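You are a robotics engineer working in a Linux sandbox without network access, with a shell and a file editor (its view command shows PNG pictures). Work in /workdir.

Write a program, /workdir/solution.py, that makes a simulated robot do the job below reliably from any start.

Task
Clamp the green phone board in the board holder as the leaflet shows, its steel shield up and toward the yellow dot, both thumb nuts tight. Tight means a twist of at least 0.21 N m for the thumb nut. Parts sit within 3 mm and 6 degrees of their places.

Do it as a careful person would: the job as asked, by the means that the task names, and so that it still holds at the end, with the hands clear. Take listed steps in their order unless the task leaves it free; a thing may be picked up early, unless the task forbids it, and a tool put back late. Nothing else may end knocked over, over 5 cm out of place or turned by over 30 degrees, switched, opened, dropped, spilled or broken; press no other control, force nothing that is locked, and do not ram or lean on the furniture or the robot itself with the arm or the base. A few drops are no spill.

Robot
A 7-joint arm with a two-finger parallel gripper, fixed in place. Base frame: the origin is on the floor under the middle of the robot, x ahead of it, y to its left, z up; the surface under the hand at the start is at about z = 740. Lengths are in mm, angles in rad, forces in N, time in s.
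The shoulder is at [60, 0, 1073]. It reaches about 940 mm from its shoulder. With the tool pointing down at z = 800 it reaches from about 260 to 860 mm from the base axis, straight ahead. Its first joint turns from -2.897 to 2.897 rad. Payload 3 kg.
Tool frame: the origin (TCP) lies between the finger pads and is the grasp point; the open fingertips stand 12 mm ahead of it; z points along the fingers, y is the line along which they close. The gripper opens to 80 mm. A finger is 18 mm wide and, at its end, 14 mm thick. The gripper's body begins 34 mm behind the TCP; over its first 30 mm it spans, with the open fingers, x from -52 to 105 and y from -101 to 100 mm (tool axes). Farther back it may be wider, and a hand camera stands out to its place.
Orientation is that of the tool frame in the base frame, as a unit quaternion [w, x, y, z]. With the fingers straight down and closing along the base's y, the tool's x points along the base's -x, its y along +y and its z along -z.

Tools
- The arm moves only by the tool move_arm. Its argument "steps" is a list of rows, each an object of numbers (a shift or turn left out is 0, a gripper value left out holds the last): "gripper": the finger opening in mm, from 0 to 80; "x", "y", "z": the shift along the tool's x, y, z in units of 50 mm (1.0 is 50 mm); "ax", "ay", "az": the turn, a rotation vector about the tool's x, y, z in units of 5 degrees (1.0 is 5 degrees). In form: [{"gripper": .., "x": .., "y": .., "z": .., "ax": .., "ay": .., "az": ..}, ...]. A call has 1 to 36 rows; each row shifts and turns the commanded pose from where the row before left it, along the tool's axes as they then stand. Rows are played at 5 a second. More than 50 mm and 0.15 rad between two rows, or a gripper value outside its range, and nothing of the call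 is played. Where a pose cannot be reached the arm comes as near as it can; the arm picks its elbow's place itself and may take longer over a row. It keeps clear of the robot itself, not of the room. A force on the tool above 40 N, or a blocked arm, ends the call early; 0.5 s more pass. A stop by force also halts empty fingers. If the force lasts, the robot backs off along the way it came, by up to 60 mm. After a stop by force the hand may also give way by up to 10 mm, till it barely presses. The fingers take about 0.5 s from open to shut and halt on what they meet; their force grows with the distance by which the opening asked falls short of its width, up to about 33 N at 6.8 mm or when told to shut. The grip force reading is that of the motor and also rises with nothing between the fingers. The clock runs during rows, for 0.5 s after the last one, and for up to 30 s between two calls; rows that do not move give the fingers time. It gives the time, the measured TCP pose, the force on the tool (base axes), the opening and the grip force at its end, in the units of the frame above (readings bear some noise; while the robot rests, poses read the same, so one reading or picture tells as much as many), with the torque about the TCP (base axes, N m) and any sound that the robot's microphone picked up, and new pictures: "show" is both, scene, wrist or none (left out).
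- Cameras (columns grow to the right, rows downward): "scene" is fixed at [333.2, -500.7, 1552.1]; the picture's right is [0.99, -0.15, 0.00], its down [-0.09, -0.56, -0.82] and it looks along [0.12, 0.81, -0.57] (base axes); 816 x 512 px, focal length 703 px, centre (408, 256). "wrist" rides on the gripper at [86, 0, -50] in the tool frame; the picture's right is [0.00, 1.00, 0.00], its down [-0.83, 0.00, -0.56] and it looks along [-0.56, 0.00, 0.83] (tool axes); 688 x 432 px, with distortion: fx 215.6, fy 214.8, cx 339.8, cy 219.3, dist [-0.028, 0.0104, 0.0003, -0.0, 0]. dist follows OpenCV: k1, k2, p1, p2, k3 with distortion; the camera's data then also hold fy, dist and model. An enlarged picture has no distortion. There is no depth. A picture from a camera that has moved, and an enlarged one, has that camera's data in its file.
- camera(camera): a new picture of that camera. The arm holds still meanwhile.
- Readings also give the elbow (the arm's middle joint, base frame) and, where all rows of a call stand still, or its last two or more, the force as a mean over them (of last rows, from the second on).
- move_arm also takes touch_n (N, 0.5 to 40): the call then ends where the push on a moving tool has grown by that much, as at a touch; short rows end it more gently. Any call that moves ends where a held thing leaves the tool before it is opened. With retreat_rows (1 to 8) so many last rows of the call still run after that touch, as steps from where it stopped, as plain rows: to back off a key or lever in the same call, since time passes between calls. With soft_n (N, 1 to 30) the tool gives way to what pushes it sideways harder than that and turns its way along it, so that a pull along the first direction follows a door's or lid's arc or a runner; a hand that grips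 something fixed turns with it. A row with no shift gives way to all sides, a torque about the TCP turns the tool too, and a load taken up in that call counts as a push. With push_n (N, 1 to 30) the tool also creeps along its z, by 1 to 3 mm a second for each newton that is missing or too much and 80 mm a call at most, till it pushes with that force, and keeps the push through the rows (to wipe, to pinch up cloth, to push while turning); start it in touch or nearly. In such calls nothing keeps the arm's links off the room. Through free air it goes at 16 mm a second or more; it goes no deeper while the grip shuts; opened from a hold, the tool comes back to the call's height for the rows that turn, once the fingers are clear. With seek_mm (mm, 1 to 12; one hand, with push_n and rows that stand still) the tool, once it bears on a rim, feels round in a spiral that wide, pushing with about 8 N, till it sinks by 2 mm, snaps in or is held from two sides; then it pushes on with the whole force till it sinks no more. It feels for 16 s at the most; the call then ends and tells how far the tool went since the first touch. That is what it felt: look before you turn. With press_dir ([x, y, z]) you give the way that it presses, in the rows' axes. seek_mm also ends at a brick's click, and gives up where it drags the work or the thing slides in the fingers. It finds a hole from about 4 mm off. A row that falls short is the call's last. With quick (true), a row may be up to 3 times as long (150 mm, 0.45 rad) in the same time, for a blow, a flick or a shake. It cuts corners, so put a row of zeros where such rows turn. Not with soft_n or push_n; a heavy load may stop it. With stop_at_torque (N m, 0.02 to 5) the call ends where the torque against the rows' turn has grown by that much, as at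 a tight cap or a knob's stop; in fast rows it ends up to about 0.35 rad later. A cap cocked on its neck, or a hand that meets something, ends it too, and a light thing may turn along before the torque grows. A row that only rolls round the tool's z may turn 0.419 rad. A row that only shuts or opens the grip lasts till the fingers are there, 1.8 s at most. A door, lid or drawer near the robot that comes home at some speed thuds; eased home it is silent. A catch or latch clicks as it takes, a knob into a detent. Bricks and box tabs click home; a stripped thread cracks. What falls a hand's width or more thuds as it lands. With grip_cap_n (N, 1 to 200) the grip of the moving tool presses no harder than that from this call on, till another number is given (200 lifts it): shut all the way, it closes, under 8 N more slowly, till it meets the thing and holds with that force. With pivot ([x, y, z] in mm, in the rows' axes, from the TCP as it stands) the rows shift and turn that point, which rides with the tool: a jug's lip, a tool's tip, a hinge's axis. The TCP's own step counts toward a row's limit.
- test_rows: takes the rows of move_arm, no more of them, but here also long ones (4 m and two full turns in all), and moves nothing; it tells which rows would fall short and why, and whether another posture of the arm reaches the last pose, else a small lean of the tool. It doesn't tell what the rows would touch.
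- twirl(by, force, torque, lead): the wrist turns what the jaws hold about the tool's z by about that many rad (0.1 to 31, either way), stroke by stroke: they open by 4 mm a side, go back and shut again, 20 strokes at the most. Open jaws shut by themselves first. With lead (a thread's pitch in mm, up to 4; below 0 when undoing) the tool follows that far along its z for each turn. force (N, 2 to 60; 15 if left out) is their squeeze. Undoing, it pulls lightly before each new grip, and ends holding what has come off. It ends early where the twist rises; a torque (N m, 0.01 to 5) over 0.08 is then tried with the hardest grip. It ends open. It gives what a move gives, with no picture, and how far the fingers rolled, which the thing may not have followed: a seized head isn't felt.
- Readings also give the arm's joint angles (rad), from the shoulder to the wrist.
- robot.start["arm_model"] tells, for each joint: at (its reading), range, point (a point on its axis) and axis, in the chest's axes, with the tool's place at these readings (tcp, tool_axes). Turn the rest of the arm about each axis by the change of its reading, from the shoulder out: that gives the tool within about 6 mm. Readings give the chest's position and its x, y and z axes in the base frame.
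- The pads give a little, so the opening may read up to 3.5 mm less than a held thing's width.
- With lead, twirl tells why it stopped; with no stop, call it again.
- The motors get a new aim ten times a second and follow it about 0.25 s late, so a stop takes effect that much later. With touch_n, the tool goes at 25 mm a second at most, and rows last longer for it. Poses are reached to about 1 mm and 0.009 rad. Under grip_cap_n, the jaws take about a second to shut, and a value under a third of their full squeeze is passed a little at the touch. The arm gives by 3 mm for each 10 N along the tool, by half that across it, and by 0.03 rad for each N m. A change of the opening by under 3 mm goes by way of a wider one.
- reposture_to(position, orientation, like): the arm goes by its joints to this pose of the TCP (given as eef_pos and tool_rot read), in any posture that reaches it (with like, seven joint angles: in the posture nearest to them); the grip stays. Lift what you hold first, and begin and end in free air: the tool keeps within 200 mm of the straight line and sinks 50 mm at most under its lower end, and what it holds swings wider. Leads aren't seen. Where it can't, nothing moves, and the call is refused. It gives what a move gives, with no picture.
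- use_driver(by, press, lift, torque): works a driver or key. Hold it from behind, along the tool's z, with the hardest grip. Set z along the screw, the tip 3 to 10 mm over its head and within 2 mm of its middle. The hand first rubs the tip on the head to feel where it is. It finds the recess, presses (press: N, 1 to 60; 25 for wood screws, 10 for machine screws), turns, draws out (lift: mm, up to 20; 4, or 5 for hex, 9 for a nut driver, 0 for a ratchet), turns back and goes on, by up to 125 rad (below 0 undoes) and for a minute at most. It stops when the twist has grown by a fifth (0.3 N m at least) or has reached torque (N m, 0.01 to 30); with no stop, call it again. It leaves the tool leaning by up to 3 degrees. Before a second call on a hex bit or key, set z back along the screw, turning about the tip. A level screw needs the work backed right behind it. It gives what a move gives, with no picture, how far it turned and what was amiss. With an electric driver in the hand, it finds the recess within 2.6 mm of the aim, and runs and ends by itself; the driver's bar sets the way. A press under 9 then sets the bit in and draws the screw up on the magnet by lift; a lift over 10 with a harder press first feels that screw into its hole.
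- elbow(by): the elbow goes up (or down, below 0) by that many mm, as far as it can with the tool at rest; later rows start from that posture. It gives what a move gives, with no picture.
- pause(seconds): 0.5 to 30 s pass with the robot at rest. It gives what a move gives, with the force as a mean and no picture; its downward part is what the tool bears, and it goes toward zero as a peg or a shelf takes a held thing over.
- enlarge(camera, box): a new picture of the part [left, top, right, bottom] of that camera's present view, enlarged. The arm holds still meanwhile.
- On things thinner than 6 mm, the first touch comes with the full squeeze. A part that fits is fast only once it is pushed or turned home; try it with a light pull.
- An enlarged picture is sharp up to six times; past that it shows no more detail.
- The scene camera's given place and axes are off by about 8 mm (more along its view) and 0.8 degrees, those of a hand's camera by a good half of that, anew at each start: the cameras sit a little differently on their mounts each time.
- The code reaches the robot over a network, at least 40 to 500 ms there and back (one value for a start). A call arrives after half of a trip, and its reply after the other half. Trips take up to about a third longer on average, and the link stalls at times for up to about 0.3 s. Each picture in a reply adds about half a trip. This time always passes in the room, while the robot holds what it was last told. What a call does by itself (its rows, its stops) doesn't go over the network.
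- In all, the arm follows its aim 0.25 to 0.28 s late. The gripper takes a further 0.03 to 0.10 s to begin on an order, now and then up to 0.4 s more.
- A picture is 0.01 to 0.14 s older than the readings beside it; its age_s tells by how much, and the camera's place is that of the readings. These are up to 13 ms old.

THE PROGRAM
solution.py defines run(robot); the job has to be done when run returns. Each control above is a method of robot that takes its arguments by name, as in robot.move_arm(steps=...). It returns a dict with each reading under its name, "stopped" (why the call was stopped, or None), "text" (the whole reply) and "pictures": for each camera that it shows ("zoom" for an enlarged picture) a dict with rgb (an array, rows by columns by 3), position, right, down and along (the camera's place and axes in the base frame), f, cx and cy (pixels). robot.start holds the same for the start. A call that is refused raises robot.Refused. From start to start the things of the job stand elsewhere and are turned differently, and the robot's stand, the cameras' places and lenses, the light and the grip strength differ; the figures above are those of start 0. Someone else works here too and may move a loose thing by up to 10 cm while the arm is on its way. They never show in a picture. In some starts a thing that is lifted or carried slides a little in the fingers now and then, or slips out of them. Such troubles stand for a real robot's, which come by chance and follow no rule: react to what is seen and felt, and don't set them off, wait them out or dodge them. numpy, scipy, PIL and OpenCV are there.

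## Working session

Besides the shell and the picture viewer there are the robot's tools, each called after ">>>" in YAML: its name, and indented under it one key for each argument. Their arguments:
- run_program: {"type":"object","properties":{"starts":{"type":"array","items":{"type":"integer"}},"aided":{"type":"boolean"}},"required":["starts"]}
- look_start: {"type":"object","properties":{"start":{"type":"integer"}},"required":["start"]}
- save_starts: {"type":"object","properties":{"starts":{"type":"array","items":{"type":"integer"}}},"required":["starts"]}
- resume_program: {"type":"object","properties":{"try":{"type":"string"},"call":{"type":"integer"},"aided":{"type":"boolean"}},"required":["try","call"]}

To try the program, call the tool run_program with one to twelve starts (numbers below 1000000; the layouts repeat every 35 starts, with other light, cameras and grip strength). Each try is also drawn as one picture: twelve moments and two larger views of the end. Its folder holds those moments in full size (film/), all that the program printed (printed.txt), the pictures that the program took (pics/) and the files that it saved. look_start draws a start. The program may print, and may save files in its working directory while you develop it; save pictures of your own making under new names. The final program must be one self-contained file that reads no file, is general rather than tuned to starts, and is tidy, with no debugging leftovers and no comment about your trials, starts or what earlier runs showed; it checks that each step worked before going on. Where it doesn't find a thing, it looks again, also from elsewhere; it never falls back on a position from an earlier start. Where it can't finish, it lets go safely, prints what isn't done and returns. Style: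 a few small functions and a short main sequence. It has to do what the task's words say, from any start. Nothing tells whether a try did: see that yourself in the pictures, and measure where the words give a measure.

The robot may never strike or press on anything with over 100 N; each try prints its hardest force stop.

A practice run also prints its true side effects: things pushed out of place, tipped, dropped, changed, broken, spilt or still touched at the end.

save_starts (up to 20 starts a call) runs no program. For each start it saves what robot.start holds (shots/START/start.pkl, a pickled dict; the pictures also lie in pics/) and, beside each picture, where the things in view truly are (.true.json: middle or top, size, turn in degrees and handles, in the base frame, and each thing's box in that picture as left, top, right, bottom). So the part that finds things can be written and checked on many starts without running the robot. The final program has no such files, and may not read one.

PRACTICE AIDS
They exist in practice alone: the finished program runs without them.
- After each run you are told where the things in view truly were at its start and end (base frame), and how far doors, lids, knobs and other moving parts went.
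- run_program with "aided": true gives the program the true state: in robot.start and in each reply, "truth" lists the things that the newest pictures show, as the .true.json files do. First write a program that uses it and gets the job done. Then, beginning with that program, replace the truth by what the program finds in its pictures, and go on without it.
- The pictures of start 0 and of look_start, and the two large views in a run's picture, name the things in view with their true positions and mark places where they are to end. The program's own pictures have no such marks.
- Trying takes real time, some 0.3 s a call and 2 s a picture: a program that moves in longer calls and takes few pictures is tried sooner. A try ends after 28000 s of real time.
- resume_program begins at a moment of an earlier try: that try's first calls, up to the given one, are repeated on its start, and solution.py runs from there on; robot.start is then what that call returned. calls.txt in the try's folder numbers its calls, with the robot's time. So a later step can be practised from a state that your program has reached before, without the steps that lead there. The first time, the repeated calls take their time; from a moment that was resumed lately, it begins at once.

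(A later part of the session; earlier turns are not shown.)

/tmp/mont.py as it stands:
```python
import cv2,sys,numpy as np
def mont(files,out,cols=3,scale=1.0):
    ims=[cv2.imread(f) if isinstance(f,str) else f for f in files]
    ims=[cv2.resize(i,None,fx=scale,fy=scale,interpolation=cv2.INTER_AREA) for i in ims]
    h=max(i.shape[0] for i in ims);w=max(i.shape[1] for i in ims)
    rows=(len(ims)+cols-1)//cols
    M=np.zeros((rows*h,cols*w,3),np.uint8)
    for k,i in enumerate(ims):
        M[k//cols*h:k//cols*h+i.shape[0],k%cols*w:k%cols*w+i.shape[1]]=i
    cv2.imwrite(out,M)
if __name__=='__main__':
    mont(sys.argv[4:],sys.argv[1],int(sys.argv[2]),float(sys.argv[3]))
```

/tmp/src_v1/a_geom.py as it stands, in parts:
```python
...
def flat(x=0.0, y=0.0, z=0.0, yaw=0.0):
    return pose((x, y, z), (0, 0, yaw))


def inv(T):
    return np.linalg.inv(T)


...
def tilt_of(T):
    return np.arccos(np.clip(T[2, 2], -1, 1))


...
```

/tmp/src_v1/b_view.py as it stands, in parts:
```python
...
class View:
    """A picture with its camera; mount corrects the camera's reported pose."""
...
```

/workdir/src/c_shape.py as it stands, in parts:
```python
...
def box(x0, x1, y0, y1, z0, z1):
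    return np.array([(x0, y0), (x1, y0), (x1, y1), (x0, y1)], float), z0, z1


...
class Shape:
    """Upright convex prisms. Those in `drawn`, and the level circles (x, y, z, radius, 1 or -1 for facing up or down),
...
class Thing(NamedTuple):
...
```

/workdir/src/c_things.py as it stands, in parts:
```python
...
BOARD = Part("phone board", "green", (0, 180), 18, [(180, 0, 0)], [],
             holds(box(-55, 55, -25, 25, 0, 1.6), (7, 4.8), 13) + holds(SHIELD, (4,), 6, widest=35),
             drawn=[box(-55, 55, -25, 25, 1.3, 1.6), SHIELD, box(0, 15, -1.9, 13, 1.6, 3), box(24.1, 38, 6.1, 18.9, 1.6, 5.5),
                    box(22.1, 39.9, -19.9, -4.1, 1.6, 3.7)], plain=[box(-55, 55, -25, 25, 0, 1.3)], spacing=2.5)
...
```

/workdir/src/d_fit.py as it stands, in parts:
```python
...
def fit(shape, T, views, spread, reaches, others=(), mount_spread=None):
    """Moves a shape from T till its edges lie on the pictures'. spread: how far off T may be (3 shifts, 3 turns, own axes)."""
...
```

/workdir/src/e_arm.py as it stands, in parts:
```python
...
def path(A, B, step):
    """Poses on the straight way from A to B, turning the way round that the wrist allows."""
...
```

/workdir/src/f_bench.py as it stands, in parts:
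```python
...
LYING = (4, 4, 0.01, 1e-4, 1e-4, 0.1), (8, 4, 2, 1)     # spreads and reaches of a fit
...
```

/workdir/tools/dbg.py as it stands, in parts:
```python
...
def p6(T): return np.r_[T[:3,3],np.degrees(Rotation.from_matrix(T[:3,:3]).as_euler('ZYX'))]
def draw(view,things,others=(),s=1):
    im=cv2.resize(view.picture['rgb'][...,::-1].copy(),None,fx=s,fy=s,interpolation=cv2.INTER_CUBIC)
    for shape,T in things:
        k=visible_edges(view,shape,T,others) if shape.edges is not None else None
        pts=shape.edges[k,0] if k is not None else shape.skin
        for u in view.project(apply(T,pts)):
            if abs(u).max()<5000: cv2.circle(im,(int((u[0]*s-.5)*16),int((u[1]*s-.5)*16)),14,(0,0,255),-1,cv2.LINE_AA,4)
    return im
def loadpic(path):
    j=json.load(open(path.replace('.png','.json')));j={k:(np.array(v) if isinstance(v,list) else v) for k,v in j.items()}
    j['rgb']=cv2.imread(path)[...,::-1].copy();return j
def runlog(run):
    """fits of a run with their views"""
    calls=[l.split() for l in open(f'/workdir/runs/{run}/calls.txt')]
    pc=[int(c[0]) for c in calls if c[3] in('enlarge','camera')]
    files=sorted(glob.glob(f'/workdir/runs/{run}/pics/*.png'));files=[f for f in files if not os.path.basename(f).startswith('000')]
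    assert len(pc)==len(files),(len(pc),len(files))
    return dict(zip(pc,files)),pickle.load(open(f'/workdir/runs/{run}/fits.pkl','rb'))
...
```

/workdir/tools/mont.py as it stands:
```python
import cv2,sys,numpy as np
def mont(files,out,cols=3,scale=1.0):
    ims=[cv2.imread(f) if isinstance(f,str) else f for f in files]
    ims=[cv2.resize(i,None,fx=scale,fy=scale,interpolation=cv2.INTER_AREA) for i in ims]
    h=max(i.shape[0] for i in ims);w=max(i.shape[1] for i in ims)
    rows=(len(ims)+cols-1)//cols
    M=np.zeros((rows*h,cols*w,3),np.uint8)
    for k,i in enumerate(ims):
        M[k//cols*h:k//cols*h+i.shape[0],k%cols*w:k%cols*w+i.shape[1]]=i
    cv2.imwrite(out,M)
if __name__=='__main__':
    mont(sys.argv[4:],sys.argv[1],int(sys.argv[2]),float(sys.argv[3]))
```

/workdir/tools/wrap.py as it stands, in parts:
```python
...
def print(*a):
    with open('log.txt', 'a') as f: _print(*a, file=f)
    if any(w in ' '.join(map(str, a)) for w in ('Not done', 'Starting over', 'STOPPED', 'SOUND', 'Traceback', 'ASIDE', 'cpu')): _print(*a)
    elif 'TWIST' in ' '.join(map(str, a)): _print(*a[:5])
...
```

```bash
cd /workdir && cat src/g_plan* src/h_hand* src/i_nut*
```

```text
# ---------------------------------------------------------------- choosing grasps and places

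PITCHES = (0, 0.15, -0.15, 0.23, 0.3, -0.3, 0.38, 0.46, 0.54, 0.62, 0.9, 1.1, 1.25)
TWISTS = (0.25, -0.25, 0.5, -0.5, 0.75, -0.75)
DETOUR = 60     # the cost of putting a part down on the way, to take it anew


class Grasp(NamedTuple):
    part: Part
    in_hand: np.ndarray
    width: float
    opening: float
    twist: float        # by how much the closing fingers turn the part

    def hand_at(self, T):
        return T @ inv(self.in_hand)

    def hand_for(self, thing):
        return self.hand_at(thing.T @ flat(yaw=self.twist))


def grasps(thing):
    """All ways to take a thing that keep the hand above the table, as (cost, grasp), the plainest first."""
    part, found = thing.shape, []
    for hold in (hold for hold in part.holds if tilt_of(thing.T @ hold.frame) < 0.8):
        ways = [(place, 0) for place in hold.places] + [(0, twist) for twist in TWISTS if part is BAR and hold.width < 30]
        for (place, twist), pitch, bite, spare in itertools.product(ways, PITCHES, hold.bites, (12, 5)):
            opening = round((hold.width + 19 * np.sin(abs(twist))) / np.cos(twist) + spare)
            T = thing.T @ hold.frame @ hand_pose((place, 0, 12 * np.cos(pitch) + 9 * np.sin(abs(pitch)) - bite), 0, pitch)
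            lift = max(0, 0.1 - lowest(Thing(hand_shape(opening), T)))
            if bite - lift > 0.7 * min(hold.bites):
                cost = (15 + 80 / bite) * abs(pitch) + 0.5 * abs(place) + 2 * (hold.bites[0] - bite + lift) + 0.5 * (12 - spare)
                found.append((cost + 40 * abs(twist) ** 0.5, Grasp(part, inv(raised(T, lift)) @ thing.T, hold.width, opening, twist)))
    return sorted(found, key=lambda option: option[0])


def crowding(things, T, opening):
    """The cost of bringing the hand down to a pose: it grows as the room shrinks, and is endless where it cannot be done."""
    hand = Thing(hand_shape(opening), T)
    if not (reachable(T) and reachable(raised(T, 60))) or lowest(hand) < -2:
        return np.inf
    room = min(gap(hand, thing) for thing in things)
    return np.inf if room < 0.4 else 0.4 * max(0, 5 - room) ** 2 + 0.3 * abs(wrist_turn(T))


def best_place(things, grasp, places):
    """Of places given as (cost, pose), the one where the held part is best put: (cost, pose)."""
    options = [(cost + crowding(things, grasp.hand_at(T), round(grasp.width + 6)), T) for cost, T in places]
    return min(options, key=lambda option: option[0], default=(np.inf, None))


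def open_seats(bench, part):
    return [(0, T @ flat(yaw=k * np.pi / 3)) for T in bench.free_seats(part) for k in range(6 if part is NUT else 1)]


def set_down(grasp):
    """The held part on the table, as near upright as the hand's pitch can bring it: (what is still amiss, pose)."""
    options = []
    for pitch in np.arange(-0.4, 1.45, 0.05):
        hand = Thing(hand_shape(grasp.opening), hand_pose((0, 0, 0), 0, pitch))
        load = Thing(grasp.part, hand.T @ grasp.in_hand)
        options.append((tilt_of(load.T) + 0.1 * (lowest(load) - lowest(load, hand)), raised(load.T, -lowest(load, hand))))
    return min(options, key=lambda option: option[0])


def spare_places(bench, grasp):
    """Where a part can wait for a better grasp: the board's stand, and bare spots of the table in easy reach."""
    top, middle, rest = bench.top, apply(bench.base, (0, -120, 0)), set_down(grasp)[1]
    bare = top.share(top.masks["table"], 2 * [grasp.part.size.max() + 60], 0)[::12, ::12] > 0.98
    spots = sorted(top.points[::12, ::12][bare], key=lambda point: np.linalg.norm(point - middle))[:8]
    yaw = yaw_of(bench.free_seats(grasp.part)[0]) - yaw_of(rest)
    places = [(10 + 3 * abs(turn), flat(*spot[:2], 0, yaw + turn) @ rest) for spot in spots for turn in np.radians(range(-180, 180, 45))]
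    if grasp.part is BOARD and bench.stand:
        places += [(0, bench.stand.T @ flat(z=12, yaw=turn)) for turn in (0, np.pi)]
    return places


def best_grasp(bench, thing):
    """The grasp that suits both the thing's place and a seat, or else brings it nearest to that: (cost, grasp)."""
    others, best = bench.things(but=thing), (np.inf, None)
    for cost, grasp in grasps(thing):
        if cost < best[0]:
            cost += crowding(others, grasp.hand_for(thing), grasp.opening)
        if cost < best[0] and gap(Thing(hand_shape(grasp.opening), grasp.hand_for(thing)), thing) > -1.6:
            onward = best_place(others, grasp, open_seats(bench, thing.shape))[0]
            cost += onward if onward < DETOUR else DETOUR * (1 + 2 * set_down(grasp)[0])
            best = (cost, grasp) if cost < best[0] else best
    return best


# ---------------------------------------------------------------- handling parts

def inspect(bench, thing, snug=False):
    """The thing as a close look shows it, with the hand above it."""
    part, view, others = thing.shape, bench.arm.look(around(thing, 12)), bench.things(but=thing)
    stages = [([T for T in bench.free_seats(part) if apart(T, thing.T) < 6] + [thing.T] * snug, SNUG)]
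    if tilt_of(thing.T) < 0.03 and abs(lowest(thing)) < 1.5:
        stages.append(([flat(*thing.T[:2, 3], TABLE_Z, yaw_of(thing.T))], LYING))
    for starts, search in stages + [([thing.T], NEARBY)]:
        T = best_fit(part, starts, view, *search, others)
        if T is not None:
            return Thing(part, T)
    raise Trouble(f"the {part.name} is not seen where it should be")


def approach(bench, found):
    """Brings the hand above one of the parts found, one that lies on the holder or else the easiest: (thing, grasp)."""
    arm, thing = bench.arm, min(found, key=lambda thing: best_grasp(bench, thing)[0] - 20 * lowest(thing))
    bench.loose = [other for other in bench.loose if other is not thing]
    for _ in range(3):
        grasp = best_grasp(bench, thing)[1]
        above = raised(grasp.hand_for(thing), 55) if grasp else within_reach(hand_pose(thing.T[:3, 3] + (0, 0, 90), bearing(thing.T[:3, 3]) + 2))
        if apart(arm.T, above) < 15 and np.linalg.norm(turn_of(inv(arm.T) @ above)) < 0.2:
            break
        bench.travel(above)
        thing = inspect(bench, thing)
    return thing, grasp


def check_hold(arm):
    """Sees how the part really sits between the pads."""
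    part, in_hand = arm.held.part, arm.held.in_hand
    view = arm.look(around(Thing(part, arm.T @ in_hand), 15))
    for shifts, leans in (((0,), (0,)), ((-7, 0, 7), (-0.2, 0, 0.2))):
        starts = [arm.T @ pose((x, 0, z), (0, lean, 0)) @ in_hand for x in shifts for z in shifts for lean in leans]
        T = best_fit(part, starts, view, (4, 1, 4, 0.05, 0.1, 0.05), NEARBY[1], [], arm.T)
        if T is not None:
            arm.held = arm.held._replace(in_hand=inv(arm.T) @ T)
            return arm.held
    raise Trouble(f"the {part.name} has shifted in the fingers")


def pick(arm, thing, grasp):
    if grasp is None:
        raise Trouble(f"the hand cannot get at the {thing.shape.name}")
    goal = grasp.hand_for(thing)
    arm.grip(grasp.opening)
    arm.settle(raised(goal, 22))
    if arm.feel(goal, 4) > 2.5:
        raise Trouble(f"the fingers met something beside the {thing.shape.name}")
    if apart(arm.T, goal) > 0.8:
        arm.move(goal)
    arm.grip(0)
    grasp = grasp._replace(in_hand=inv(arm.T) @ goal @ grasp.in_hand)
    if not grasp.width - 6 < arm.opening < grasp.width + 2.5 or arm.feel(raised(arm.T, 25), 14) > 5 or arm.reply["stopped"]:
        raise Trouble(f"the {thing.shape.name} did not come along")
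    arm.held = grasp
    check_hold(arm)


def feed(arm, goal, slack):
    """Lowers the hand to a pose, giving way sideways where the part rubs; tells whether it got within slack of it."""
    for force in (5, 8, 11, 11):
        short = arm.feel(raised(goal, -1.5), force) - 1.5
        if short < slack - 2 or not arm.reply["stopped"]:
            break
        goal = flat(*np.clip(0.15 * np.array(arm.reply["force"][:2]), -1, 1)) @ goal
    return short < slack


def release(arm):
    """Opens the fingers a little and lifts them off."""
    arm.held = None
    arm.grip(min(80, round(arm.opening + 6.5)))
    arm.move(raised(arm.T, 40))


def let_go(arm):
    """Lowers whatever the fingers hold till it rests, and lifts the hand clear."""
    if arm.opening > 5 and arm.reply["finger_force"] > 10:
        arm.feel(raised(arm.T, -lowest(Thing(hand_shape(round(arm.opening)), arm.T))), 2.5)
        release(arm)
    arm.held = None
    arm.move(arm.clear(arm.T))


def put_aside(bench):
    """Empties the hand, if it can where the part is easy to take anew."""
    arm, grasp = bench.arm, bench.arm.held
    try:
        if grasp and arm.opening > 5:
            cost, place = best_place(bench.things(), grasp, spare_places(bench, grasp))
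            if cost < np.inf:
                bench.travel(grasp.hand_at(raised(place, 20)))
    finally:
        let_go(arm)


def put_in(bench):
    """Lines the held part up over a free seat and feeds it down; returns it as it is then seen."""
    arm, grasp, part = bench.arm, bench.arm.held, bench.arm.held.part
    for _ in range(4):
        cost, seat = best_place(bench.things(), grasp, open_seats(bench, part))
        if cost == np.inf:
            break
        over = raised(seat, BASE_Z + part.entry + 2 - seat[2, 3])
        bench.travel(grasp.hand_at(raised(over, 14)))
        grasp = check_hold(arm)
        if best_place(bench.things(), grasp, [(0, seat)])[0] < np.inf:
            arm.settle(grasp.hand_at(over))
            if feed(arm, grasp.hand_at(seat), 11.5 if part is NUT else 3):
                thing = Thing(part, arm.T @ grasp.in_hand)
                release(arm)
                return inspect(bench, thing, snug=True)
    raise Trouble(f"the {part.name} has to be taken anew")


def install(bench, part):
    """Puts one more part of a kind into the holder, starting over where a step goes wrong."""
    for attempt in range(10):
        try:
            put_aside(bench)
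            found = bench.survey(part, attempt // 2)
            if not found:
                break
            thing, grasp = approach(bench, found)
            if not bench.in_seat(thing):
                pick(bench.arm, thing, grasp)
                thing = put_in(bench)
            if bench.in_seat(thing):
                bench.seated.append(thing)
                return thing
        except Trouble as trouble:
            print("Starting over:", trouble)
    raise Trouble(f"a {part.name} is not in its place")


# ---------------------------------------------------------------- tightening

TWIST_AIM, TWIST_LEAST = 0.31, 0.24     # N m; both above the 0.21 asked for


def hand_at_nut(seat, height, turn=0.0):
    """The hand round a nut that stands so high over its seat, the wrist so far from the middle of its range."""
    return hand_pose(apply(seat, (0, 0, height + 17)), bearing(seat[:3, 3]) + np.pi / 4 + turn)


def nut_height(bench, seat, guess):
    """How high a nut still stands over its seat, by a close look from above."""
    bench.travel(hand_at_nut(seat, guess + 30))
    view, others = bench.arm.look(around(Thing(NUT, raised(seat, guess)), 12)), [Thing(BASE, bench.base)]
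    starts = [seat @ flat(z=guess, yaw=turn) for turn in NUT.lookalikes]
    T = best_fit(NUT, starts, view, (0.3, 0.3, 3, 0.01, 0.01, 0.1), (5, 2.5, 1.2, 0.8), others)
    if T is None:
        raise Trouble("a thumb nut is not seen on its stud")
    return T[2, 3] - seat[2, 3]


def final_twist(arm):
    """Turns the nut on in small steps with the hardest grip; returns the highest twist measured."""
    arm.grip(0)
    highest = 0.0
    for _ in range(22):
        twists = []
        while len(twists) < 4 and sum(twists) >= 0.18 * len(twists):
            arm.play([{"az": 0.0 if twists else 1.0}])
            twists.append(arm.reply["ft_torque"][2])
        highest = max(highest, np.mean(twists))
        if highest > TWIST_AIM:
            break
    return highest


def tighten(bench, nut):
    """Runs a nut down its stud and twists it tight."""
    arm, seat = bench.arm, min(bench.seats[NUT], key=lambda T: apart(T, nut.T))
    height, snug, twist = nut.T[2, 3] - seat[2, 3], False, 0.0
    for _ in range(12):
        arm.grip(42)
        height = nut_height(bench, seat, height)
        if twist > TWIST_LEAST and height < 1.5:
            return
        if snug:
            arm.settle(hand_at_nut(seat, height, 0.9))
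            snug, twist = False, final_twist(arm)
        else:
            arm.settle(hand_at_nut(seat, height))
            stopped = arm.note(arm.robot.twirl(by=14, force=15, torque=0.2, lead=1))
            height = max(0, height - arm.reply["fingers rolled"] / (2 * np.pi))
            snug = bool(stopped) or height == 0
    raise Trouble("a thumb nut is not tight")


def check_board(bench):
    """A last look, from above: the board has to be where it was put."""
    board = next(thing for thing in bench.seated if thing.shape is BOARD)
    bench.travel(hand_pose(apply(board.T, (0, 0, 80)), yaw_of(bench.base) + np.pi / 2))
    if not bench.in_seat(inspect(bench, board, snug=True)):
        raise Trouble("the phone board has left its place")


def run(robot):
    arm = Arm(robot)
    try:
        bench = Bench(arm)
        for part in (BLOCK, BLOCK, BOARD, BAR, BAR):
            install(bench, part)
        for _ in range(2):
            tighten(bench, install(bench, NUT))
        check_board(bench)
        bench.travel(lookout(bench.base))
    except (Trouble, robot.Refused) as trouble:
        let_go(arm)
        print("Not done:", trouble)
```

```bash
cd /workdir && cat tools/dbg.py tools/wrap.py tools/build.sh tools/lg.sh tools/exp.sh tools/stand.py tools/reco.py tools/plan_stats.py; ls runs/014_start18 runs/014_start18/pics | head -40
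```

```text
import sys,glob,pickle,json,time,os
sys.path[:0]=['/workdir/tools']
from mont import mont
_src=''.join(open(f).read() for f in sorted(glob.glob('/workdir/src/*.py')))
exec(compile(_src,'lib','exec'))
np.set_printoptions(precision=2,suppress=True,linewidth=200)
def p6(T): return np.r_[T[:3,3],np.degrees(Rotation.from_matrix(T[:3,:3]).as_euler('ZYX'))]
def draw(view,things,others=(),s=1):
    im=cv2.resize(view.picture['rgb'][...,::-1].copy(),None,fx=s,fy=s,interpolation=cv2.INTER_CUBIC)
    for shape,T in things:
        k=visible_edges(view,shape,T,others) if shape.edges is not None else None
        pts=shape.edges[k,0] if k is not None else shape.skin
        for u in view.project(apply(T,pts)):
            if abs(u).max()<5000: cv2.circle(im,(int((u[0]*s-.5)*16),int((u[1]*s-.5)*16)),14,(0,0,255),-1,cv2.LINE_AA,4)
    return im
def loadpic(path):
    j=json.load(open(path.replace('.png','.json')));j={k:(np.array(v) if isinstance(v,list) else v) for k,v in j.items()}
    j['rgb']=cv2.imread(path)[...,::-1].copy();return j
def runlog(run):
    """fits of a run with their views"""
    calls=[l.split() for l in open(f'/workdir/runs/{run}/calls.txt')]
    pc=[int(c[0]) for c in calls if c[3] in('enlarge','camera')]
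    files=sorted(glob.glob(f'/workdir/runs/{run}/pics/*.png'));files=[f for f in files if not os.path.basename(f).startswith('000')]
    assert len(pc)==len(files),(len(pc),len(files))
    return dict(zip(pc,files)),pickle.load(open(f'/workdir/runs/{run}/fits.pkl','rb'))
SH={'base':BASE,'stand':STAND,**{p.name:p for p in (BLOCK,BOARD,BAR,NUT)}}
def showfit(run,call,s=1):
    files,log=runlog(run);es=[e for e in log if e['call']==call]
    if not es: return cv2.imread(files[call])
    e=max(es,key=lambda e:e['r'][3] if len(e['r'])==5 else e['r'][1]+e['r'][2])
    v=View(loadpic(files[call]),e['r'][-1],e['opening'])
    im=draw(v,[(SH[e['name']],e['r'][0])],s=s)
    cv2.putText(im,f"{run} {call} {e['name']} {e['r'][1]:.2f}/{e['r'][2]:.2f}",(5,20),0,0.6,(0,255,255),2)
    return im


# ======== development wrapper
import pickle, time, traceback
np.set_printoptions(precision=2, suppress=True, linewidth=220)
def p6(T): return np.r_[T[:3, 3], np.degrees(Rotation.from_matrix(T[:3, :3]).as_euler('ZYX'))]
_S = dict(arm=None, calls=0, log=[], bench=None)
_print = print
def print(*a):
    with open('log.txt', 'a') as f: _print(*a, file=f)
    if any(w in ' '.join(map(str, a)) for w in ('Not done', 'Starting over', 'STOPPED', 'SOUND', 'Traceback', 'ASIDE', 'cpu')): _print(*a)
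    elif 'TWIST' in ' '.join(map(str, a)): _print(*a[:5])
def say(*a): print(f"[{_S['calls']:3d} {_S['arm'].reply['time'] if _S['arm'] else 0:6.1f}]", *a)
def _wrap(owner, name, after=None, before=None):
    old = owner[name] if isinstance(owner, dict) else getattr(owner, name)
    def new(*a, **k):
        if before: before(*a, **k)
        r = old(*a, **k)
        if after: after(r, *a, **k)
        return r
    if isinstance(owner, dict): owner[name] = new
    else: setattr(owner, name, new)
_g = globals()
def rel(T): return p6(inv(_S['bench'].base) @ T) if _S['bench'] else p6(T)
_wrap(Arm, '__init__', lambda r, arm, robot: _S.update(arm=arm))
_wrap(Bench, '__init__', lambda r, b, arm: (_S.update(bench=b), say('base', p6(b.base), 'mount', p6(arm.mount), 'leaflet', rel(b.leaflet.T))))
_wrap(Bench, 'survey', lambda r, b, w, n: say('survey', w.name, [(t.shape.name[-5:], *rel(t.T)[:6 if tilt_of(t.T) > .05 else 4].round().astype(int).tolist()) for t in b.loose], 'stand', b.stand and rel(b.stand.T)[:4]))
def _look(v, arm, points=None):
    _S['last'] = v
    v.call = _S['calls']
_wrap(Arm, 'look', _look)
def _fit(r, shape, T, views, spread, reaches, others=(), mount_spread=None):
    _S['fit'] = r
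    _S['log'].append(dict(name=getattr(shape, 'name', 'base' if shape is BASE else 'stand'), T=T, call=views[-1].call, spread=spread, reaches=reaches, r=tuple(r), opening=views[-1].opening))
_wrap(_g, 'fit', _fit)
def q(): return f"q={_S['fit'].outline:.2f}/{_S['fit'].circles:.2f}"
_wrap(_g, 'inspect', lambda r, b, t, snug=0: say(' inspect', rel(r.T), 'moved', p6(inv(t.T) @ r.T), q()))
_wrap(_g, 'check_hold', lambda r, arm: say(' hold', p6(inv(r.in_hand)), 'change', p6(inv(_S['g'].in_hand) @ r.in_hand), q(), 'w', arm.opening), lambda arm: _S.update(g=arm.held))
_wrap(_g, 'best_grasp', lambda r, b, t: say(' grasp', t.shape.name, round(r[0], 1), r[1] and (p6(inv(r[1].in_hand)), r[1].opening)))
_wrap(Arm, 'feel', lambda r, arm, T, f, **k: say('  feel', f, 'off', (arm.T - T)[:3, 3], 'F', arm.reply['force'], arm.reply['ft_torque'], arm.reply['stopped']))
_wrap(Arm, 'settle', lambda r, arm, T: say('  settle off', (arm.T - T)[:3, 3], np.degrees(turn_of(arm.T @ inv(T)))))
_wrap(_g, 'install', lambda r, b, p: say('SEATED', p.name, rel(r.T), q()))
_wrap(_g, 'nut_height', lambda r, b, s, g: say(' nut height', round(r, 2), 'guess', round(g, 2), q()))
_wrap(_g, 'final_twist', lambda r, arm: say('TWIST', round(r, 3), 'ff', arm.reply['finger_force'], _S.pop('tw', None)))
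_wrap(_g, 'spare_places', before=lambda b, g: say(' ASIDE', p6(set_down(g)[1])[3:]))
_wrap(_g, 'let_go', before=lambda arm: arm.reply['finger_force'] > 10 and say(' LET GO', q(), rel(_S['fit'].T), arm.opening, arm.reply['finger_force'], rel(arm.T)))
def _best(r, *a, **k):
    for e in _S['log'][::-1]:
        if e['r'][0] is r: _S['fit'] = Fit(*e['r']); break
_wrap(_g, 'best_fit', _best)
class _Robot:
    def __init__(self, robot): self._r = robot
    def __getattr__(self, n):
        a = getattr(self._r, n)
        if n in ('start', 'Refused'): return a
        def call(**k):
            _S['calls'] += 1
            r = a(**k)
            if n == 'twirl': say(' twirl', r['fingers rolled'], r['strokes'], r['stopped'])
            elif r.get('stopped') and ('touch_n' not in k or 'as much as was asked' not in r['stopped']): say('  STOPPED', n, r['stopped'])
            if n == 'move_arm' and list(k['steps'][0]) == ['az']: _S['tw'] = _S.get('tw', '') + (f" |{r['gripper_width']}" if k['steps'][0]['az'] else '') + f" {r['ft_torque'][2]}"
            for line in r.get('text', '').split('\n'):
                if any(w in line for w in ('sound', 'thud', 'crack', 'click', 'heard')): say('  SOUND', line)
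            return r
        return call
_run = run
def run(robot):
    t0 = time.process_time()
    try: _run(_Robot(robot))
    except Exception: print(traceback.format_exc())
    say('cpu', round(time.process_time() - t0))
    pickle.dump(_S['log'], open('fits.pkl', 'wb'))
#!/bin/sh
cd /workdir; cat src/*.py > solution.py; [ "$1" = dev ] && cat tools/wrap.py >> solution.py; python -c "import solution" && wc -l solution.py; rm -rf __pycache__
#!/bin/sh
# lg.sh run from to
awk -v a=$2 -v b=$3 '{ if (match($0,/^\[ *[0-9]+/)) { n=substr($0,2,RLENGTH-1)+0 } if (n>=a && n<=b) print }' /workdir/runs/$1/log.txt | uniq | sed -e 's/stopped in row \([0-9]*\): the force on the tool changed by.*/touch \1/' -e 's/  */ /g' -e 's/array//g' -e 's/\. / /g' | cut -c1-${4:-200}
#!/bin/sh
cd /workdir; cat src/*.py tools/wrap.py $1 > solution.py; python -c "import solution"; rm -rf __pycache__
exec(open('/workdir/tools/dbg.py').read())
from multiprocessing import Pool
rails=[box(x - 4, x + 4, -30, 30, 3, 12) for x in (-34, 34)]
S2=Shape([box(-44, 44, -33, 33, 0, 3)]+rails, spacing=2.5, rounding=2)
def one(run):
    files,log=runlog(run)
    base=[e for e in log if e['name']=='base'][-1]['r'][0]
    es=[e for e in log if e['name']=='stand'];c=es[-1]['call'];es=[e for e in es if e['call']==c]
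    b=max([e for e in log if e['name']=='phone board' and e['call']<c and abs(tilt_of(e['r'][0]))<1],key=lambda e:e['r'][1])['r'][0]
    v=View(loadpic(files[c]),es[0]['r'][-1],80);out=f"{run} guess {p6(inv(base)@es[4]['T'])[[0,1,3]].round()}"
    for S in (STAND,S2):
        F=sorted([fit(S,es[4]['T']@flat(x,y),[v],*LYING,[Thing(BOARD,b)]) for x in (-16,-8,0,8,16) for y in (-10,0,10)],key=lambda f:-f.evidence)
        out+=f" | {p6(inv(base)@F[0].T)[[0,1]].round(1)} {F[0].outline:.2f} {F[0].evidence:.0f}"
    return out
if __name__=='__main__':
    with Pool(2) as P:print(*P.map(one,[os.path.basename(r) for r in sorted(glob.glob('/workdir/runs/01[24]_*'))]),sep='\n')
exec(open('/workdir/tools/dbg.py').read())
from multiprocessing import Pool
def cases(run):
    files,log=runlog(run)
    base=[e for e in log if e['name']=='base'][-1]['r'][0]
    seen=set();last={}
    for e in log:
        if tuple(e['reaches'])[:1]==(8,) and e['name'] not in('stand','base') and e['call'] not in seen:
            seen.add(e['call'])
            key=(e['name'],*np.round(e['T'][:2,3]/25))
            last[key]=last.get(key,0)+1
            if last[key]>2: continue
            old=[x for x in log if x['call']==e['call']]
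            ok=[x for x in old if min(x['r'][1:3])>.58]
            yield run,files[e['call']],base,e,(max(ok,key=lambda x:x['r'][1]+x['r'][2])['r'][0] if ok else None)
def one(c):
    run,f,base,e,old=c
    part=SH[e['name']];v=View(loadpic(f),e['r'][-1],e['opening'])
    g=flat(*e['T'][:2,3],TABLE_Z+10,yaw_of(e['T']))
    ends=[base,base@flat(yaw=np.pi)];blocks=[x@flat(70) for x in ends]
    others=[Thing(BASE,base)]+[Thing(BLOCK,T) for T in blocks if part is BAR]
    seats=[x@flat(70,0,13.7) for x in ends] if part is BAR else []
    t0=time.time();T=recognise(part,g,v,others,seats)
    r=lambda T:None if T is None else p6(inv(base)@T).round().astype(int).tolist()
    same=(T is None)==(old is None) and (T is None or apart(T,old)<2.5 and abs(tilt_of(T)-tilt_of(old))<.05)
    return same,f"{run} {e['call']} {e['name']} old {r(old)} new {r(T)} {time.time()-t0:.1f}s"
if __name__=='__main__':
    C=[c for r in sys.argv[1:] for c in cases(r)]
    with Pool(2) as P:R=P.map(one,C)
    print(len(R),'cases')
    for s,t in R:
        if not s: print(t)
exec(open('/workdir/tools/dbg.py').read())
from multiprocessing import Pool
kinds={'jaw block':BLOCK,'clamp bar':BAR,'thumb nut':NUT}
def layouts():
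    out=[]
    for s in range(20):
        st=pickle.load(open(f'/workdir/shots/{s}/start.pkl','rb'))
        m=TopMap(View(st['pictures']['scene']),SHOULDER,950,750,4)
        B=facing_robot(m.rectangles(m.masks['grey'],m.masks['table'],(222,80),1,36)[0][1]);B[2,3]=752
        th={}
        for f in glob.glob(f'/workdir/shots/{s}/pics/*.true.json'):
            for t in json.load(open(f))['things']: th[(t['name'],tuple(t['centre']))]=t
        out.append((B,[(t['name'],t['centre'],t['yaw']) for t in th.values() if t['name'] in kinds]))
    return out
if not os.path.exists('/workdir/tools/layouts.pkl'): pickle.dump(layouts(),open('/workdir/tools/layouts.pkl','wb'))
L=pickle.load(open('/workdir/tools/layouts.pkl','rb'))
def bench_for(B,part,leaf=(180,0)):
    b=Bench.__new__(Bench);b.base=B;b.loose=[];b.stand=Thing(STAND,B@flat(0,-150,-12));b.leaflet=Thing(LEAFLET,B@flat(0,leaf[0],-12,leaf[1])@pose(turn=(-.42,0,0)))
    ends=[B,B@flat(yaw=np.pi)]
    b.seats={BLOCK:[e@flat(70) for e in ends],BOARD:[B@flat(z=12.1)],BAR:[e@flat(70,0,13.7) for e in ends],NUT:[e@flat(72,0,21.7) for e in ends]}
    b.seated=[]
    for p in b.seats:
        if p is part:break
        b.seated+=[Thing(p,T) for T in b.seats[p]]
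    return b
def one(k):
    rng=np.random.default_rng(k);B=L[k%20][0];part=[BLOCK,BAR,BAR,NUT][k//20%4]
    b=bench_for(B,part,(rng.uniform(170,192),rng.uniform(-.1,.22)))
    while True:
        T=B@flat(rng.uniform(-230,300),rng.uniform(-50,126),-12,rng.uniform(0,6.28))
        if min(gap(Thing(part,T),t) for t in b.things())>0.5 and np.hypot(*(T[:2,3]-SHOULDER[:2]))<885:break
    th=Thing(part,T);b.loose=[th];t0=time.time();c,g=best_grasp(b,th)
    return part.name,c,np.hypot(*(T[:2,3]-SHOULDER[:2])),p6(inv(B)@T)[[0,1,3]],time.time()-t0,g and p6(inv(g.in_hand))
if __name__=='__main__':
    with Pool(os.cpu_count()) as P:R=P.map(one,range(int(sys.argv[1])))
    for n in kinds:
        r=[x for x in R if x[0]==n];print(n,len(r),'inf',sum(x[1]==np.inf for x in r),'detour',sum(60<x[1]<np.inf for x in r),'tmax',max(x[4] for x in r))
    for x in sorted(R,key=lambda x:x[2]):
        if x[1]==np.inf:print(x[0],round(x[2]),x[3])
runs/014_start18:
calls.txt
film
film.png
fits.pkl
log.txt
pics
printed.txt
solution.py

runs/014_start18/pics:
000_scene.json
000_scene.png
000_wrist.json
000_wrist.png
001_scene.json
001_scene.png
004_wrist.json
004_wrist.png
005_zoom.json
005_zoom.png
007_zoom.json
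007_zoom.png
010_zoom.json
010_zoom.png
013_zoom.json
013_zoom.png
015_zoom.json
015_zoom.png
018_zoom.json
018_zoom.png
021_wrist.json
021_wrist.png
022_zoom.json
022_zoom.png
027_wrist.json
027_wrist.png
028_zoom.json
028_zoom.png
029_zoom.json
```

View /workdir/start0/pics/000_scene.png

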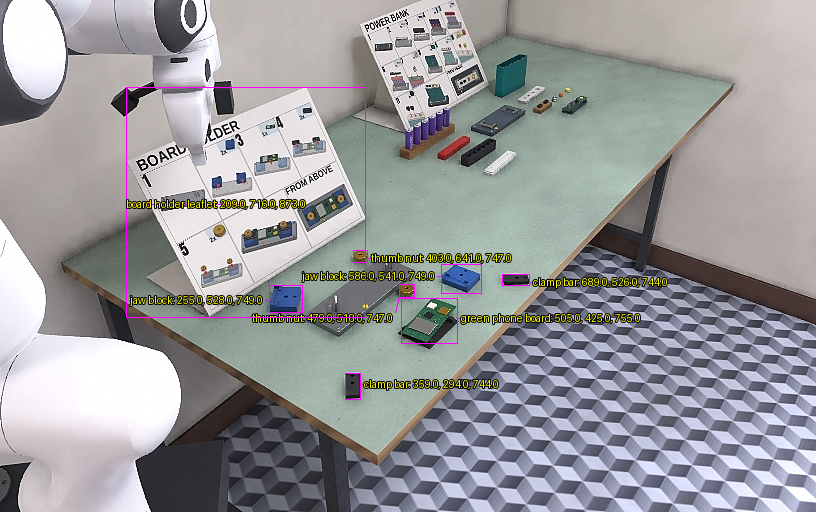

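```bash
cd /workdir && cp -r src /tmp/src_v2 && cat > tools/stand2.py <<'E'
exec(open('/workdir/tools/dbg.py').read())
from multiprocessing import Pool
rails=[box(x - 4, x + 4, -30, 30, 3, 12) for x in (-34, 34)]
S2=Shape([box(-44, 44, -33, 33, 0, 3)]+rails, spacing=2.5, rounding=2)
def one(run):
    files,log=runlog(run)
    base=[e for e in log if e['name']=='base'][-1]['r'][0]
    es=[e for e in log if e['name']=='stand'];c=es[-1]['call'];es=[e for e in es if e['call']==c]
    b=max([e for e in log if e['name']=='phone board' and e['call']<c and abs(tilt_of(e['r'][0]))<1],key=lambda e:e['r'][1])['r'][0]
    v=View(loadpic(files[c]),es[0]['r'][-1],80);out=f"{run} board {p6(inv(base)@b).round()} guess {p6(inv(base)@es[4]['T'])[[0,1,3]].round()}"
    for xs,ys in (((-16,-8,0,8,16),(-10,0,10)),((-6,0,6),(-6,0,6))):
        F=sorted([fit(S2,es[4]['T']@flat(x,y),[v],*LYING,[Thing(BOARD,b)]) for x in xs for y in ys],key=lambda f:-f.evidence)
        out+=f" | {p6(inv(base)@F[0].T)[[0,1,3]].round(1)} {F[0].outline:.2f} {F[0].evidence:.0f}"
    im=draw(v,[(S2,F[0].T)],[Thing(BOARD,b)])
    return out,im
if __name__=='__main__':
    with Pool(2) as P:R=P.map(one,[os.path.basename(r) for r in sorted(glob.glob('/workdir/runs/01[24]_*'))])
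    print(*[r[0] for r in R],sep='\n')
    cv2.imwrite('/tmp/st.png',np.vstack([np.hstack([R[k][1] for k in row]) for row in ((19,12),(13,23))]))
E
OMP_NUM_THREADS=1 OPENBLAS_NUM_THREADS=1 python tools/stand2.py
```

```text
012_start11 board [ -64. -153.   -3.    3.   -8.    0.] guess [   1. -149.  180.] | [   0.7 -151.  -179.9] 0.57 26 | [   0.7 -151.  -179.9] 0.57 26
012_start12 board [   8. -161.   -1.   12.   -0.    1.] guess [  -2. -149.  180.] | [  -0.  -144.6  179.9] 0.70 32 | [  -0.1 -149.3 -180. ] 0.74 32
012_start13 board [  60. -122.   -3.    1.    9.    0.] guess [   0. -147. -180.] | [  -0.7 -150.8 -179.9] 0.53 18 | [  -0.7 -150.8 -179.9] 0.52 18
012_start18 board [  39. -187.   -3.   -3.   -0.   23.] guess [   1. -149.  180.] | [  -0.9 -148.9  180. ] 0.50 13 | [  -0.9 -148.9  180. ] 0.50 13
012_start2 board [  -3. -167.    0.   -3.   -0.    1.] guess [   1. -149.  180.] | [  -0.8 -147.6 -180. ] 0.62 22 | [  -0.8 -147.6 -179.9] 0.62 23
012_start3 board [ -30. -149.    0.    7.    0.    1.] guess [  -2. -149.  180.] | [   0.4 -150.9 -180. ] 0.58 28 | [   0.4 -150.9  180. ] 0.58 28
012_start4 board [  72. -169.   -4.    8.    7.    2.] guess [   1. -149.  180.] | [  -0.7 -148.6 -179.9] 0.54 21 | [  -0.7 -150.5  179.9] 0.55 23
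012_start5 board [  72. -128.   -5.  -10.    7.   -1.] guess [  -0. -147.  180.] | [  -0.2 -150.5 -180. ] 0.63 44 | [  -0.2 -150.5 -180. ] 0.63 44
012_start6 board [  22. -124.    0.  -19.    1.    0.] guess [  -0. -147.  180.] | [  -1.  -150.9  179.9] 0.62 33 | [  -1.  -150.9  179.9] 0.62 33
012_start7 board [  54. -109.   -3.   12.    3.  -14.] guess [  -2. -149.  180.] | [  -0.6 -151.  -179.9] 0.54 21 | [  -0.6 -151.  -179.9] 0.54 23
012_start8 board [  66. -162.   -4.    7.    8.    2.] guess [   1. -149.  180.] | [  -0.8 -148.8 -180. ] 0.64 42 | [  -0.1 -148.8  179.9] 0.66 47
012_start9 board [  10. -146.    0.    6.    0.    1.] guess [   1. -149.  180.] | [  -0.9 -150.7 -180. ] 0.57 15 | [  -0.1 -150.7  180. ] 0.57 15
014_start1 board [ -78. -149.   -5.   -4.   -7.    1.] guess [  -2. -149.  180.] | [   0.9 -150.8  180. ] 0.55 22 | [   0.9 -150.8  180. ] 0.56 23
014_start14 board [  -8. -133.   -0.    5.   -0.    1.] guess [  -1. -149. -180.] | [   1.  -150.8  179.9] 0.63 22 | [   1.  -150.8  179.9] 0.63 22
014_start15 board [ -55. -110.   -3.  -19.   -9.    1.] guess [  -0. -150.   -0.] | [   0.8 -151.     0. ] 0.56 26 | [   0.8 -151.     0. ] 0.56 26
014_start16 board [   8. -180.   -1.   25.   -6.   14.] guess [  -1. -149. -180.] | [  -1.  -147.5  180. ] 0.65 38 | [  -0.2 -149.1  180. ] 0.65 36
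014_start17 board [  26. -171.   -2.    1.   -8.    1.] guess [   1. -149.  180.] | [   0.  -149.   179.9] 0.70 53 | [   0.  -149.   179.9] 0.70 53
014_start18 board [  54. -188.   -5.   -3.    0.   22.] guess [  -0. -147.  180.] | [  -1.1 -147.9 -179.8] 0.50 12 | [  -1.1 -147.8 -179.9] 0.50 12
014_start19 board [ -44. -160.   -2.  -31.   -8.    6.] guess [  -1. -149. -180.] | [   0.7 -148.9 -179.9] 0.60 31 | [   0.7 -148.9 -179.9] 0.60 31
014_start2 board [  -3. -167.    0.   -3.   -0.    1.] guess [   1. -149.  180.] | [  -0.8 -147.6  179.7] 0.61 22 | [  -0.8 -147.6  179.7] 0.61 22
014_start3 board [ -30. -149.   -0.    7.   -0.    1.] guess [  -2. -149.  180.] | [   0.9 -150.9 -180. ] 0.57 26 | [   0.9 -150.9 -180. ] 0.57 26
014_start6 board [  22. -124.    0.  -19.    1.    0.] guess [  -1. -147.  180.] | [  -1.2 -150.9  180. ] 0.61 31 | [  -1.2 -150.9  180. ] 0.61 32
014_start7 board [  54. -109.   -3.   12.    3.  -14.] guess [  -0. -147.  180.] | [   0.6 -151.  -179.9] 0.53 21 | [   0.6 -151.  -179.9] 0.53 20
014_start9 board [  10. -146.    0.    6.    0.    1.] guess [   1. -149.  180.] | [  -0.1 -150.9  179.9] 0.59 17 | [  -0.1 -150.9  179.9] 0.59 17
```

View /tmp/st.png

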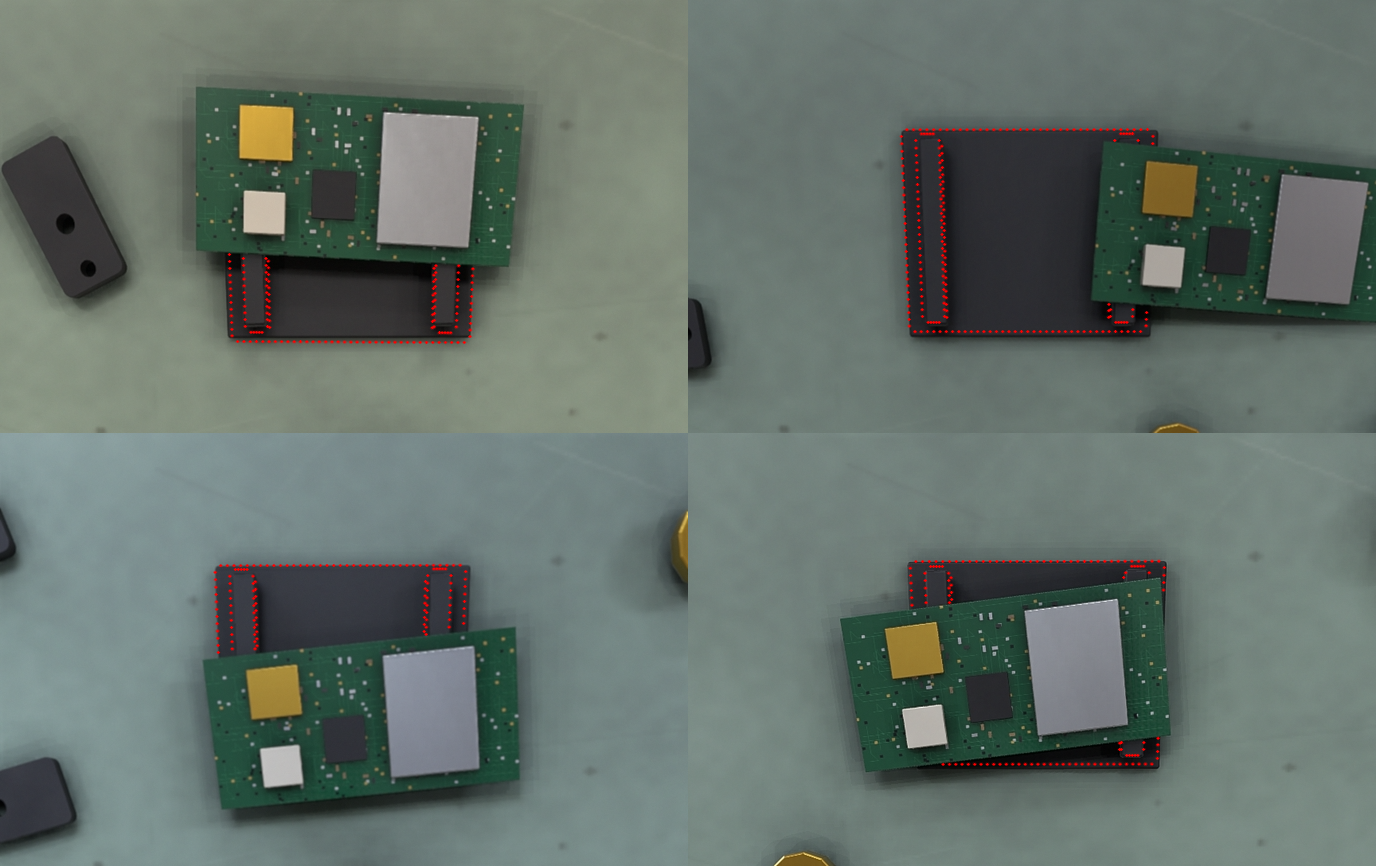

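```bash
cd /workdir && sed -i 's/S2=Shape(\[box(-44, 44, -33, 33, 0, 3)\]/S2=Shape([box(-44.9, 44.9, -33.9, 33.9, 0, 3)]/' tools/stand2.py && OMP_NUM_THREADS=1 OPENBLAS_NUM_THREADS=1 python tools/stand2.py | sed 's/.*guess//' | cut -d'|' -f3 | tr '\n' ';'; echo; for r in runs/014_*; do echo "== $r"; cat $r/printed.txt | cut -c1-170 | grep -v TWIST | head -12; done
```

```text
 [  -0.  -150.   179.9] 0.76 67; [  -0.1 -150.2 -180. ] 0.87 48; [   0.2 -149.8  179.9] 0.57 28; [  -0.1 -149.9  179.9] 0.61 40; [   0.1 -149.8  180. ] 0.75 38; [  -0.4 -150.   179.9] 0.68 48; [   0.1 -149.6  179.9] 0.66 51; [  -0.2 -149.7  180. ] 0.79 82; [  -0.2 -149.9  179.9] 0.71 49; [  -0.4 -150.   179.9] 0.73 70; [  -0.1 -149.7 -180. ] 0.90 100; [  -0.  -149.8  179.9] 0.89 57; [   0.1 -149.8  180. ] 0.67 47; [   0.1 -149.9  179.9] 0.69 29; [  -0.1 -150.1    0. ] 0.68 56; [  -0.2 -150.   180. ] 0.74 53; [   0.1 -149.9  179.9] 0.82 79; [  -0.3 -149.8  179.8] 0.59 36; [  -0.2 -149.7  180. ] 0.73 58; [   0.2 -149.7  179.9] 0.74 37; [   0.  -149.9  179.9] 0.68 50; [  -0.3 -150.   179.9] 0.71 50; [  -0.2 -150.   179.9] 0.70 63; [  -0. -150.  180.] 0.89 57;
== runs/014_start1
Starting over: the clamp bar has to be taken anew
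[130  183.0]  ASIDE [179.82   0.05   0.06]
[411  827.5] cpu 47
== runs/014_start14
[364  800.9] cpu 41
== runs/014_start15
[ 41   63.4]   STOPPED move_arm stopped in row 7: the held thing left the tool; the commanded pose is now the measured one
Starting over: the arm did not get to its pose (stopped in row 7: the held thing left the tool; the commanded pose is now the measured one)
Starting over: the clamp bar has to be taken anew
[190  288.3]  ASIDE [-0.01  0.04 -0.05]
[242  370.1]   STOPPED move_arm stopped in row 7: the held thing left the tool; the commanded pose is now the measured one
Starting over: the arm did not get to its pose (stopped in row 7: the held thing left the tool; the commanded pose is now the measured one)
Starting over: the fingers met something beside the thumb nut
[420  910.7] cpu 58
== runs/014_start16
Starting over: the clamp bar has to be taken anew
[126  200.7]  ASIDE [179.81  -0.14  -0.02]
Starting over: the clamp bar has to be taken anew
[185  300.7]  ASIDE [ 1.1  -1.04  0.7 ]
[392  890.0] cpu 49
== runs/014_start17
[303  724.1] cpu 45
== runs/014_start18
[ 44   80.0]   STOPPED move_arm stopped in row 1: the force on the tool passed its limit at 40 N (the readings are from after the stop); the commanded pose is now the mea
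Starting over: the phone board is not seen where it should be
Starting over: the phone board is not seen where it should be
Starting over: the phone board is not seen where it should be
[141  263.5]   STOPPED move_arm stopped in row 7: the held thing left the tool; the commanded pose is now the measured one
Starting over: the phone board did not come along
Starting over: the phone board has to be taken anew
[159  298.0]  ASIDE [-89.74   0.77   1.36]
[345  751.7]   STOPPED move_arm stopped in row 8: the held thing left the tool; the commanded pose is now the measured one
Starting over: the arm did not get to its pose (stopped in row 8: the held thing left the tool; the commanded pose is now the measured one)
Starting over: the thumb nut is not seen where it should be
Starting over: the thumb nut is not seen where it should be
== runs/014_start19
Starting over: the fingers met something beside the phone board
Starting over: the fingers met something beside the phone board
Starting over: the fingers met something beside the phone board
Starting over: the fingers met something beside the phone board
Starting over: the fingers met something beside the phone board
Starting over: the fingers met something beside the phone board
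Starting over: the fingers met something beside the phone board
Starting over: the fingers met something beside the phone board
Starting over: the fingers met something beside the phone board
Starting over: the fingers met something beside the phone board
Not done: a phone board is not in its place
[260  425.0] cpu 116
== runs/014_start2
Starting over: the jaw block is not seen where it should be
[351  796.0] cpu 46
== runs/014_start3
[153  217.9]   STOPPED move_arm stopped in row 7: the held thing left the tool; the commanded pose is now the measured one
Starting over: the arm did not get to its pose (stopped in row 7: the held thing left the tool; the commanded pose is now the measured one)
[420  834.7] cpu 45
== runs/014_start6
Starting over: the jaw block is not seen where it should be
[314  792.1] cpu 46
== runs/014_start7
Starting over: the phone board has to be taken anew
[ 96  165.3]  ASIDE [-90.92  -0.04  -0.34]
Starting over: the clamp bar has to be taken anew
[174  300.3]  ASIDE [179.55   0.06   0.23]
[340  866.7] cpu 54
== runs/014_start9
Starting over: the jaw block is not seen where it should be
[ 53   74.8]   STOPPED move_arm stopped in row 7: the held thing left the tool; the commanded pose is now the measured one
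Starting over: the jaw block did not come along
Starting over: the jaw block has to be taken anew
[100  140.4]  ASIDE [ 0.92 23.8   0.02]
Starting over: the clamp bar has to be taken anew
[204  297.5]  ASIDE [-1.39  1.12 -0.24]
[383  853.8] cpu 61
```

```bash
cd /workdir && tools/lg.sh 014_start18 290 400 230
```

```text
[292 573.0] settle off [ 0.22 -0.35 -0 ] [-0.16 0.17 -0.16]
[293 573.0] twirl 13.998 6 None
[296 631.4] nut height 1.53 guess 1.55 q=0.80/0.75
[300 638.0] settle off [ 0.22 0.71 -0.26] [-0.32 0.17 0.17]
[301 638.0] twirl 10.437 6 the twist at the wrist rose to the torque asked for
[304 691.2] nut height -0.0 guess 0 q=0.79/0.74
[308 699.1] settle off [0.04 0.58 0.64] [-0.19 -0.17 -0.09]
[324 716.6] TWIST 0.312 ff 34.5 |25.7 -0.05 |25.3 0.18 0.13 |25.3 0.4 0.1 0.17 0.04 |25.3 0.42 0.25 0.21 0.28 |25.3 0.58 0.31 0.33 0.03
[327 720.9] nut height -0.12 guess -0.0 q=0.80/0.75
[332 728.2] survey thumb nut [('b nut', -156, -175, -12, 34)] stand [ 5.4 -147.91 -12 -179.48]
[332 728.2] grasp thumb nut 0.2 (([ 0., -0., 17., -60., 0., 180.]), 39)
[334 736.4] inspect [-155.7 -175.35 -12 34.66 -0 -0 ] moved [-0.04 0.11 0 0.55 -0 -0 ] q=0.78/0.93
[334 736.4] grasp thumb nut 0.2 (([ 0., -0., 17., -60., 0., 180.]), 39)
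[339 744.5] settle off [0.81 0.38 0.43] [-0.28 0.2 -0.43]
[340 746.5] feel 4 off [-0.59 -0.62 0.13] F [0.4, 0.9, -0.3] [0.03, 0.02, -0.01] None
[343 751.7] feel 14 off [-0.1 0.3 0.2] F [0.4, -0.5, -1.0] [0.0, 0.0, -0.01] None
[344 751.7] hold [ -0.14 0.73 16.74 -55.76 0.64 179.64] change [ 0.67 -0 0.4 -3.75 -0.76 -0.37] q=0.74/0.96 w 25.4
[345 751.7] STOPPED move_arm stopped in row 8: the held thing left the tool; the commanded pose is now the measured one
Starting over: the arm did not get to its pose (stopped in row 8: the held thing left the tool; the commanded pose is now the measured one)
[345 754.7] LET GO q=0.74/0.96 [-155.85 -174.51 13.6 30.83 -0.79 -0.36] 0.0 29.8 [-89.08 -41.74 68.44 -2.96 0.71 179.06]
[350 762.8] survey thumb nut [('b nut', -137, -135, 0, 44, 13, 5)] stand [ 5.4 -147.91 -12 -179.48]
[350 762.8] grasp thumb nut 0.2 (([ -0., -0., 17., -90., 0., 180.]), 39)
Starting over: the thumb nut is not seen where it should be
[358 781.3] survey thumb nut [('b nut', 37, -8, 0, 67, -2, -19)] stand [ 5.4 -147.91 -12 -179.48]
[358 781.3] grasp thumb nut inf None
Starting over: the thumb nut is not seen where it should be
[366 809.4] survey thumb nut [('b nut', 32, -5, 0, 55, -6, 17)] stand [ 5.4 -147.91 -12 -179.48]
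[366 809.4] grasp thumb nut inf None
Starting over: the thumb nut is not seen where it should be
[373 841.3] survey thumb nut [('b nut', -137, -134, -12, 72)] stand [ 5.4 -147.91 -12 -179.48]
[373 841.3] grasp thumb nut 0.1 (([ -0., -0., 17., -90., 0., 180.]), 39)
Starting over: the thumb nut is not seen where it should be
[380 858.3] survey thumb nut [('b nut', -138, -134, -12, 72)] stand [ 5.4 -147.91 -12 -179.48]
[380 858.3] grasp thumb nut 0.1 (([ -0., 0., 17., -90., 0., 180.]), 39)
Starting over: the thumb nut is not seen where it should be
[392 895.4] survey thumb nut [('b nut', -139, -135, -10, 72, 10, 11)] stand [ 5.4 -147.91 -12 -179.48]
[392 895.4] grasp thumb nut 0.4 (([ -0., -0., 17., -60., 0., 180.]), 39)
Starting over: the thumb nut is not seen where it should be
```

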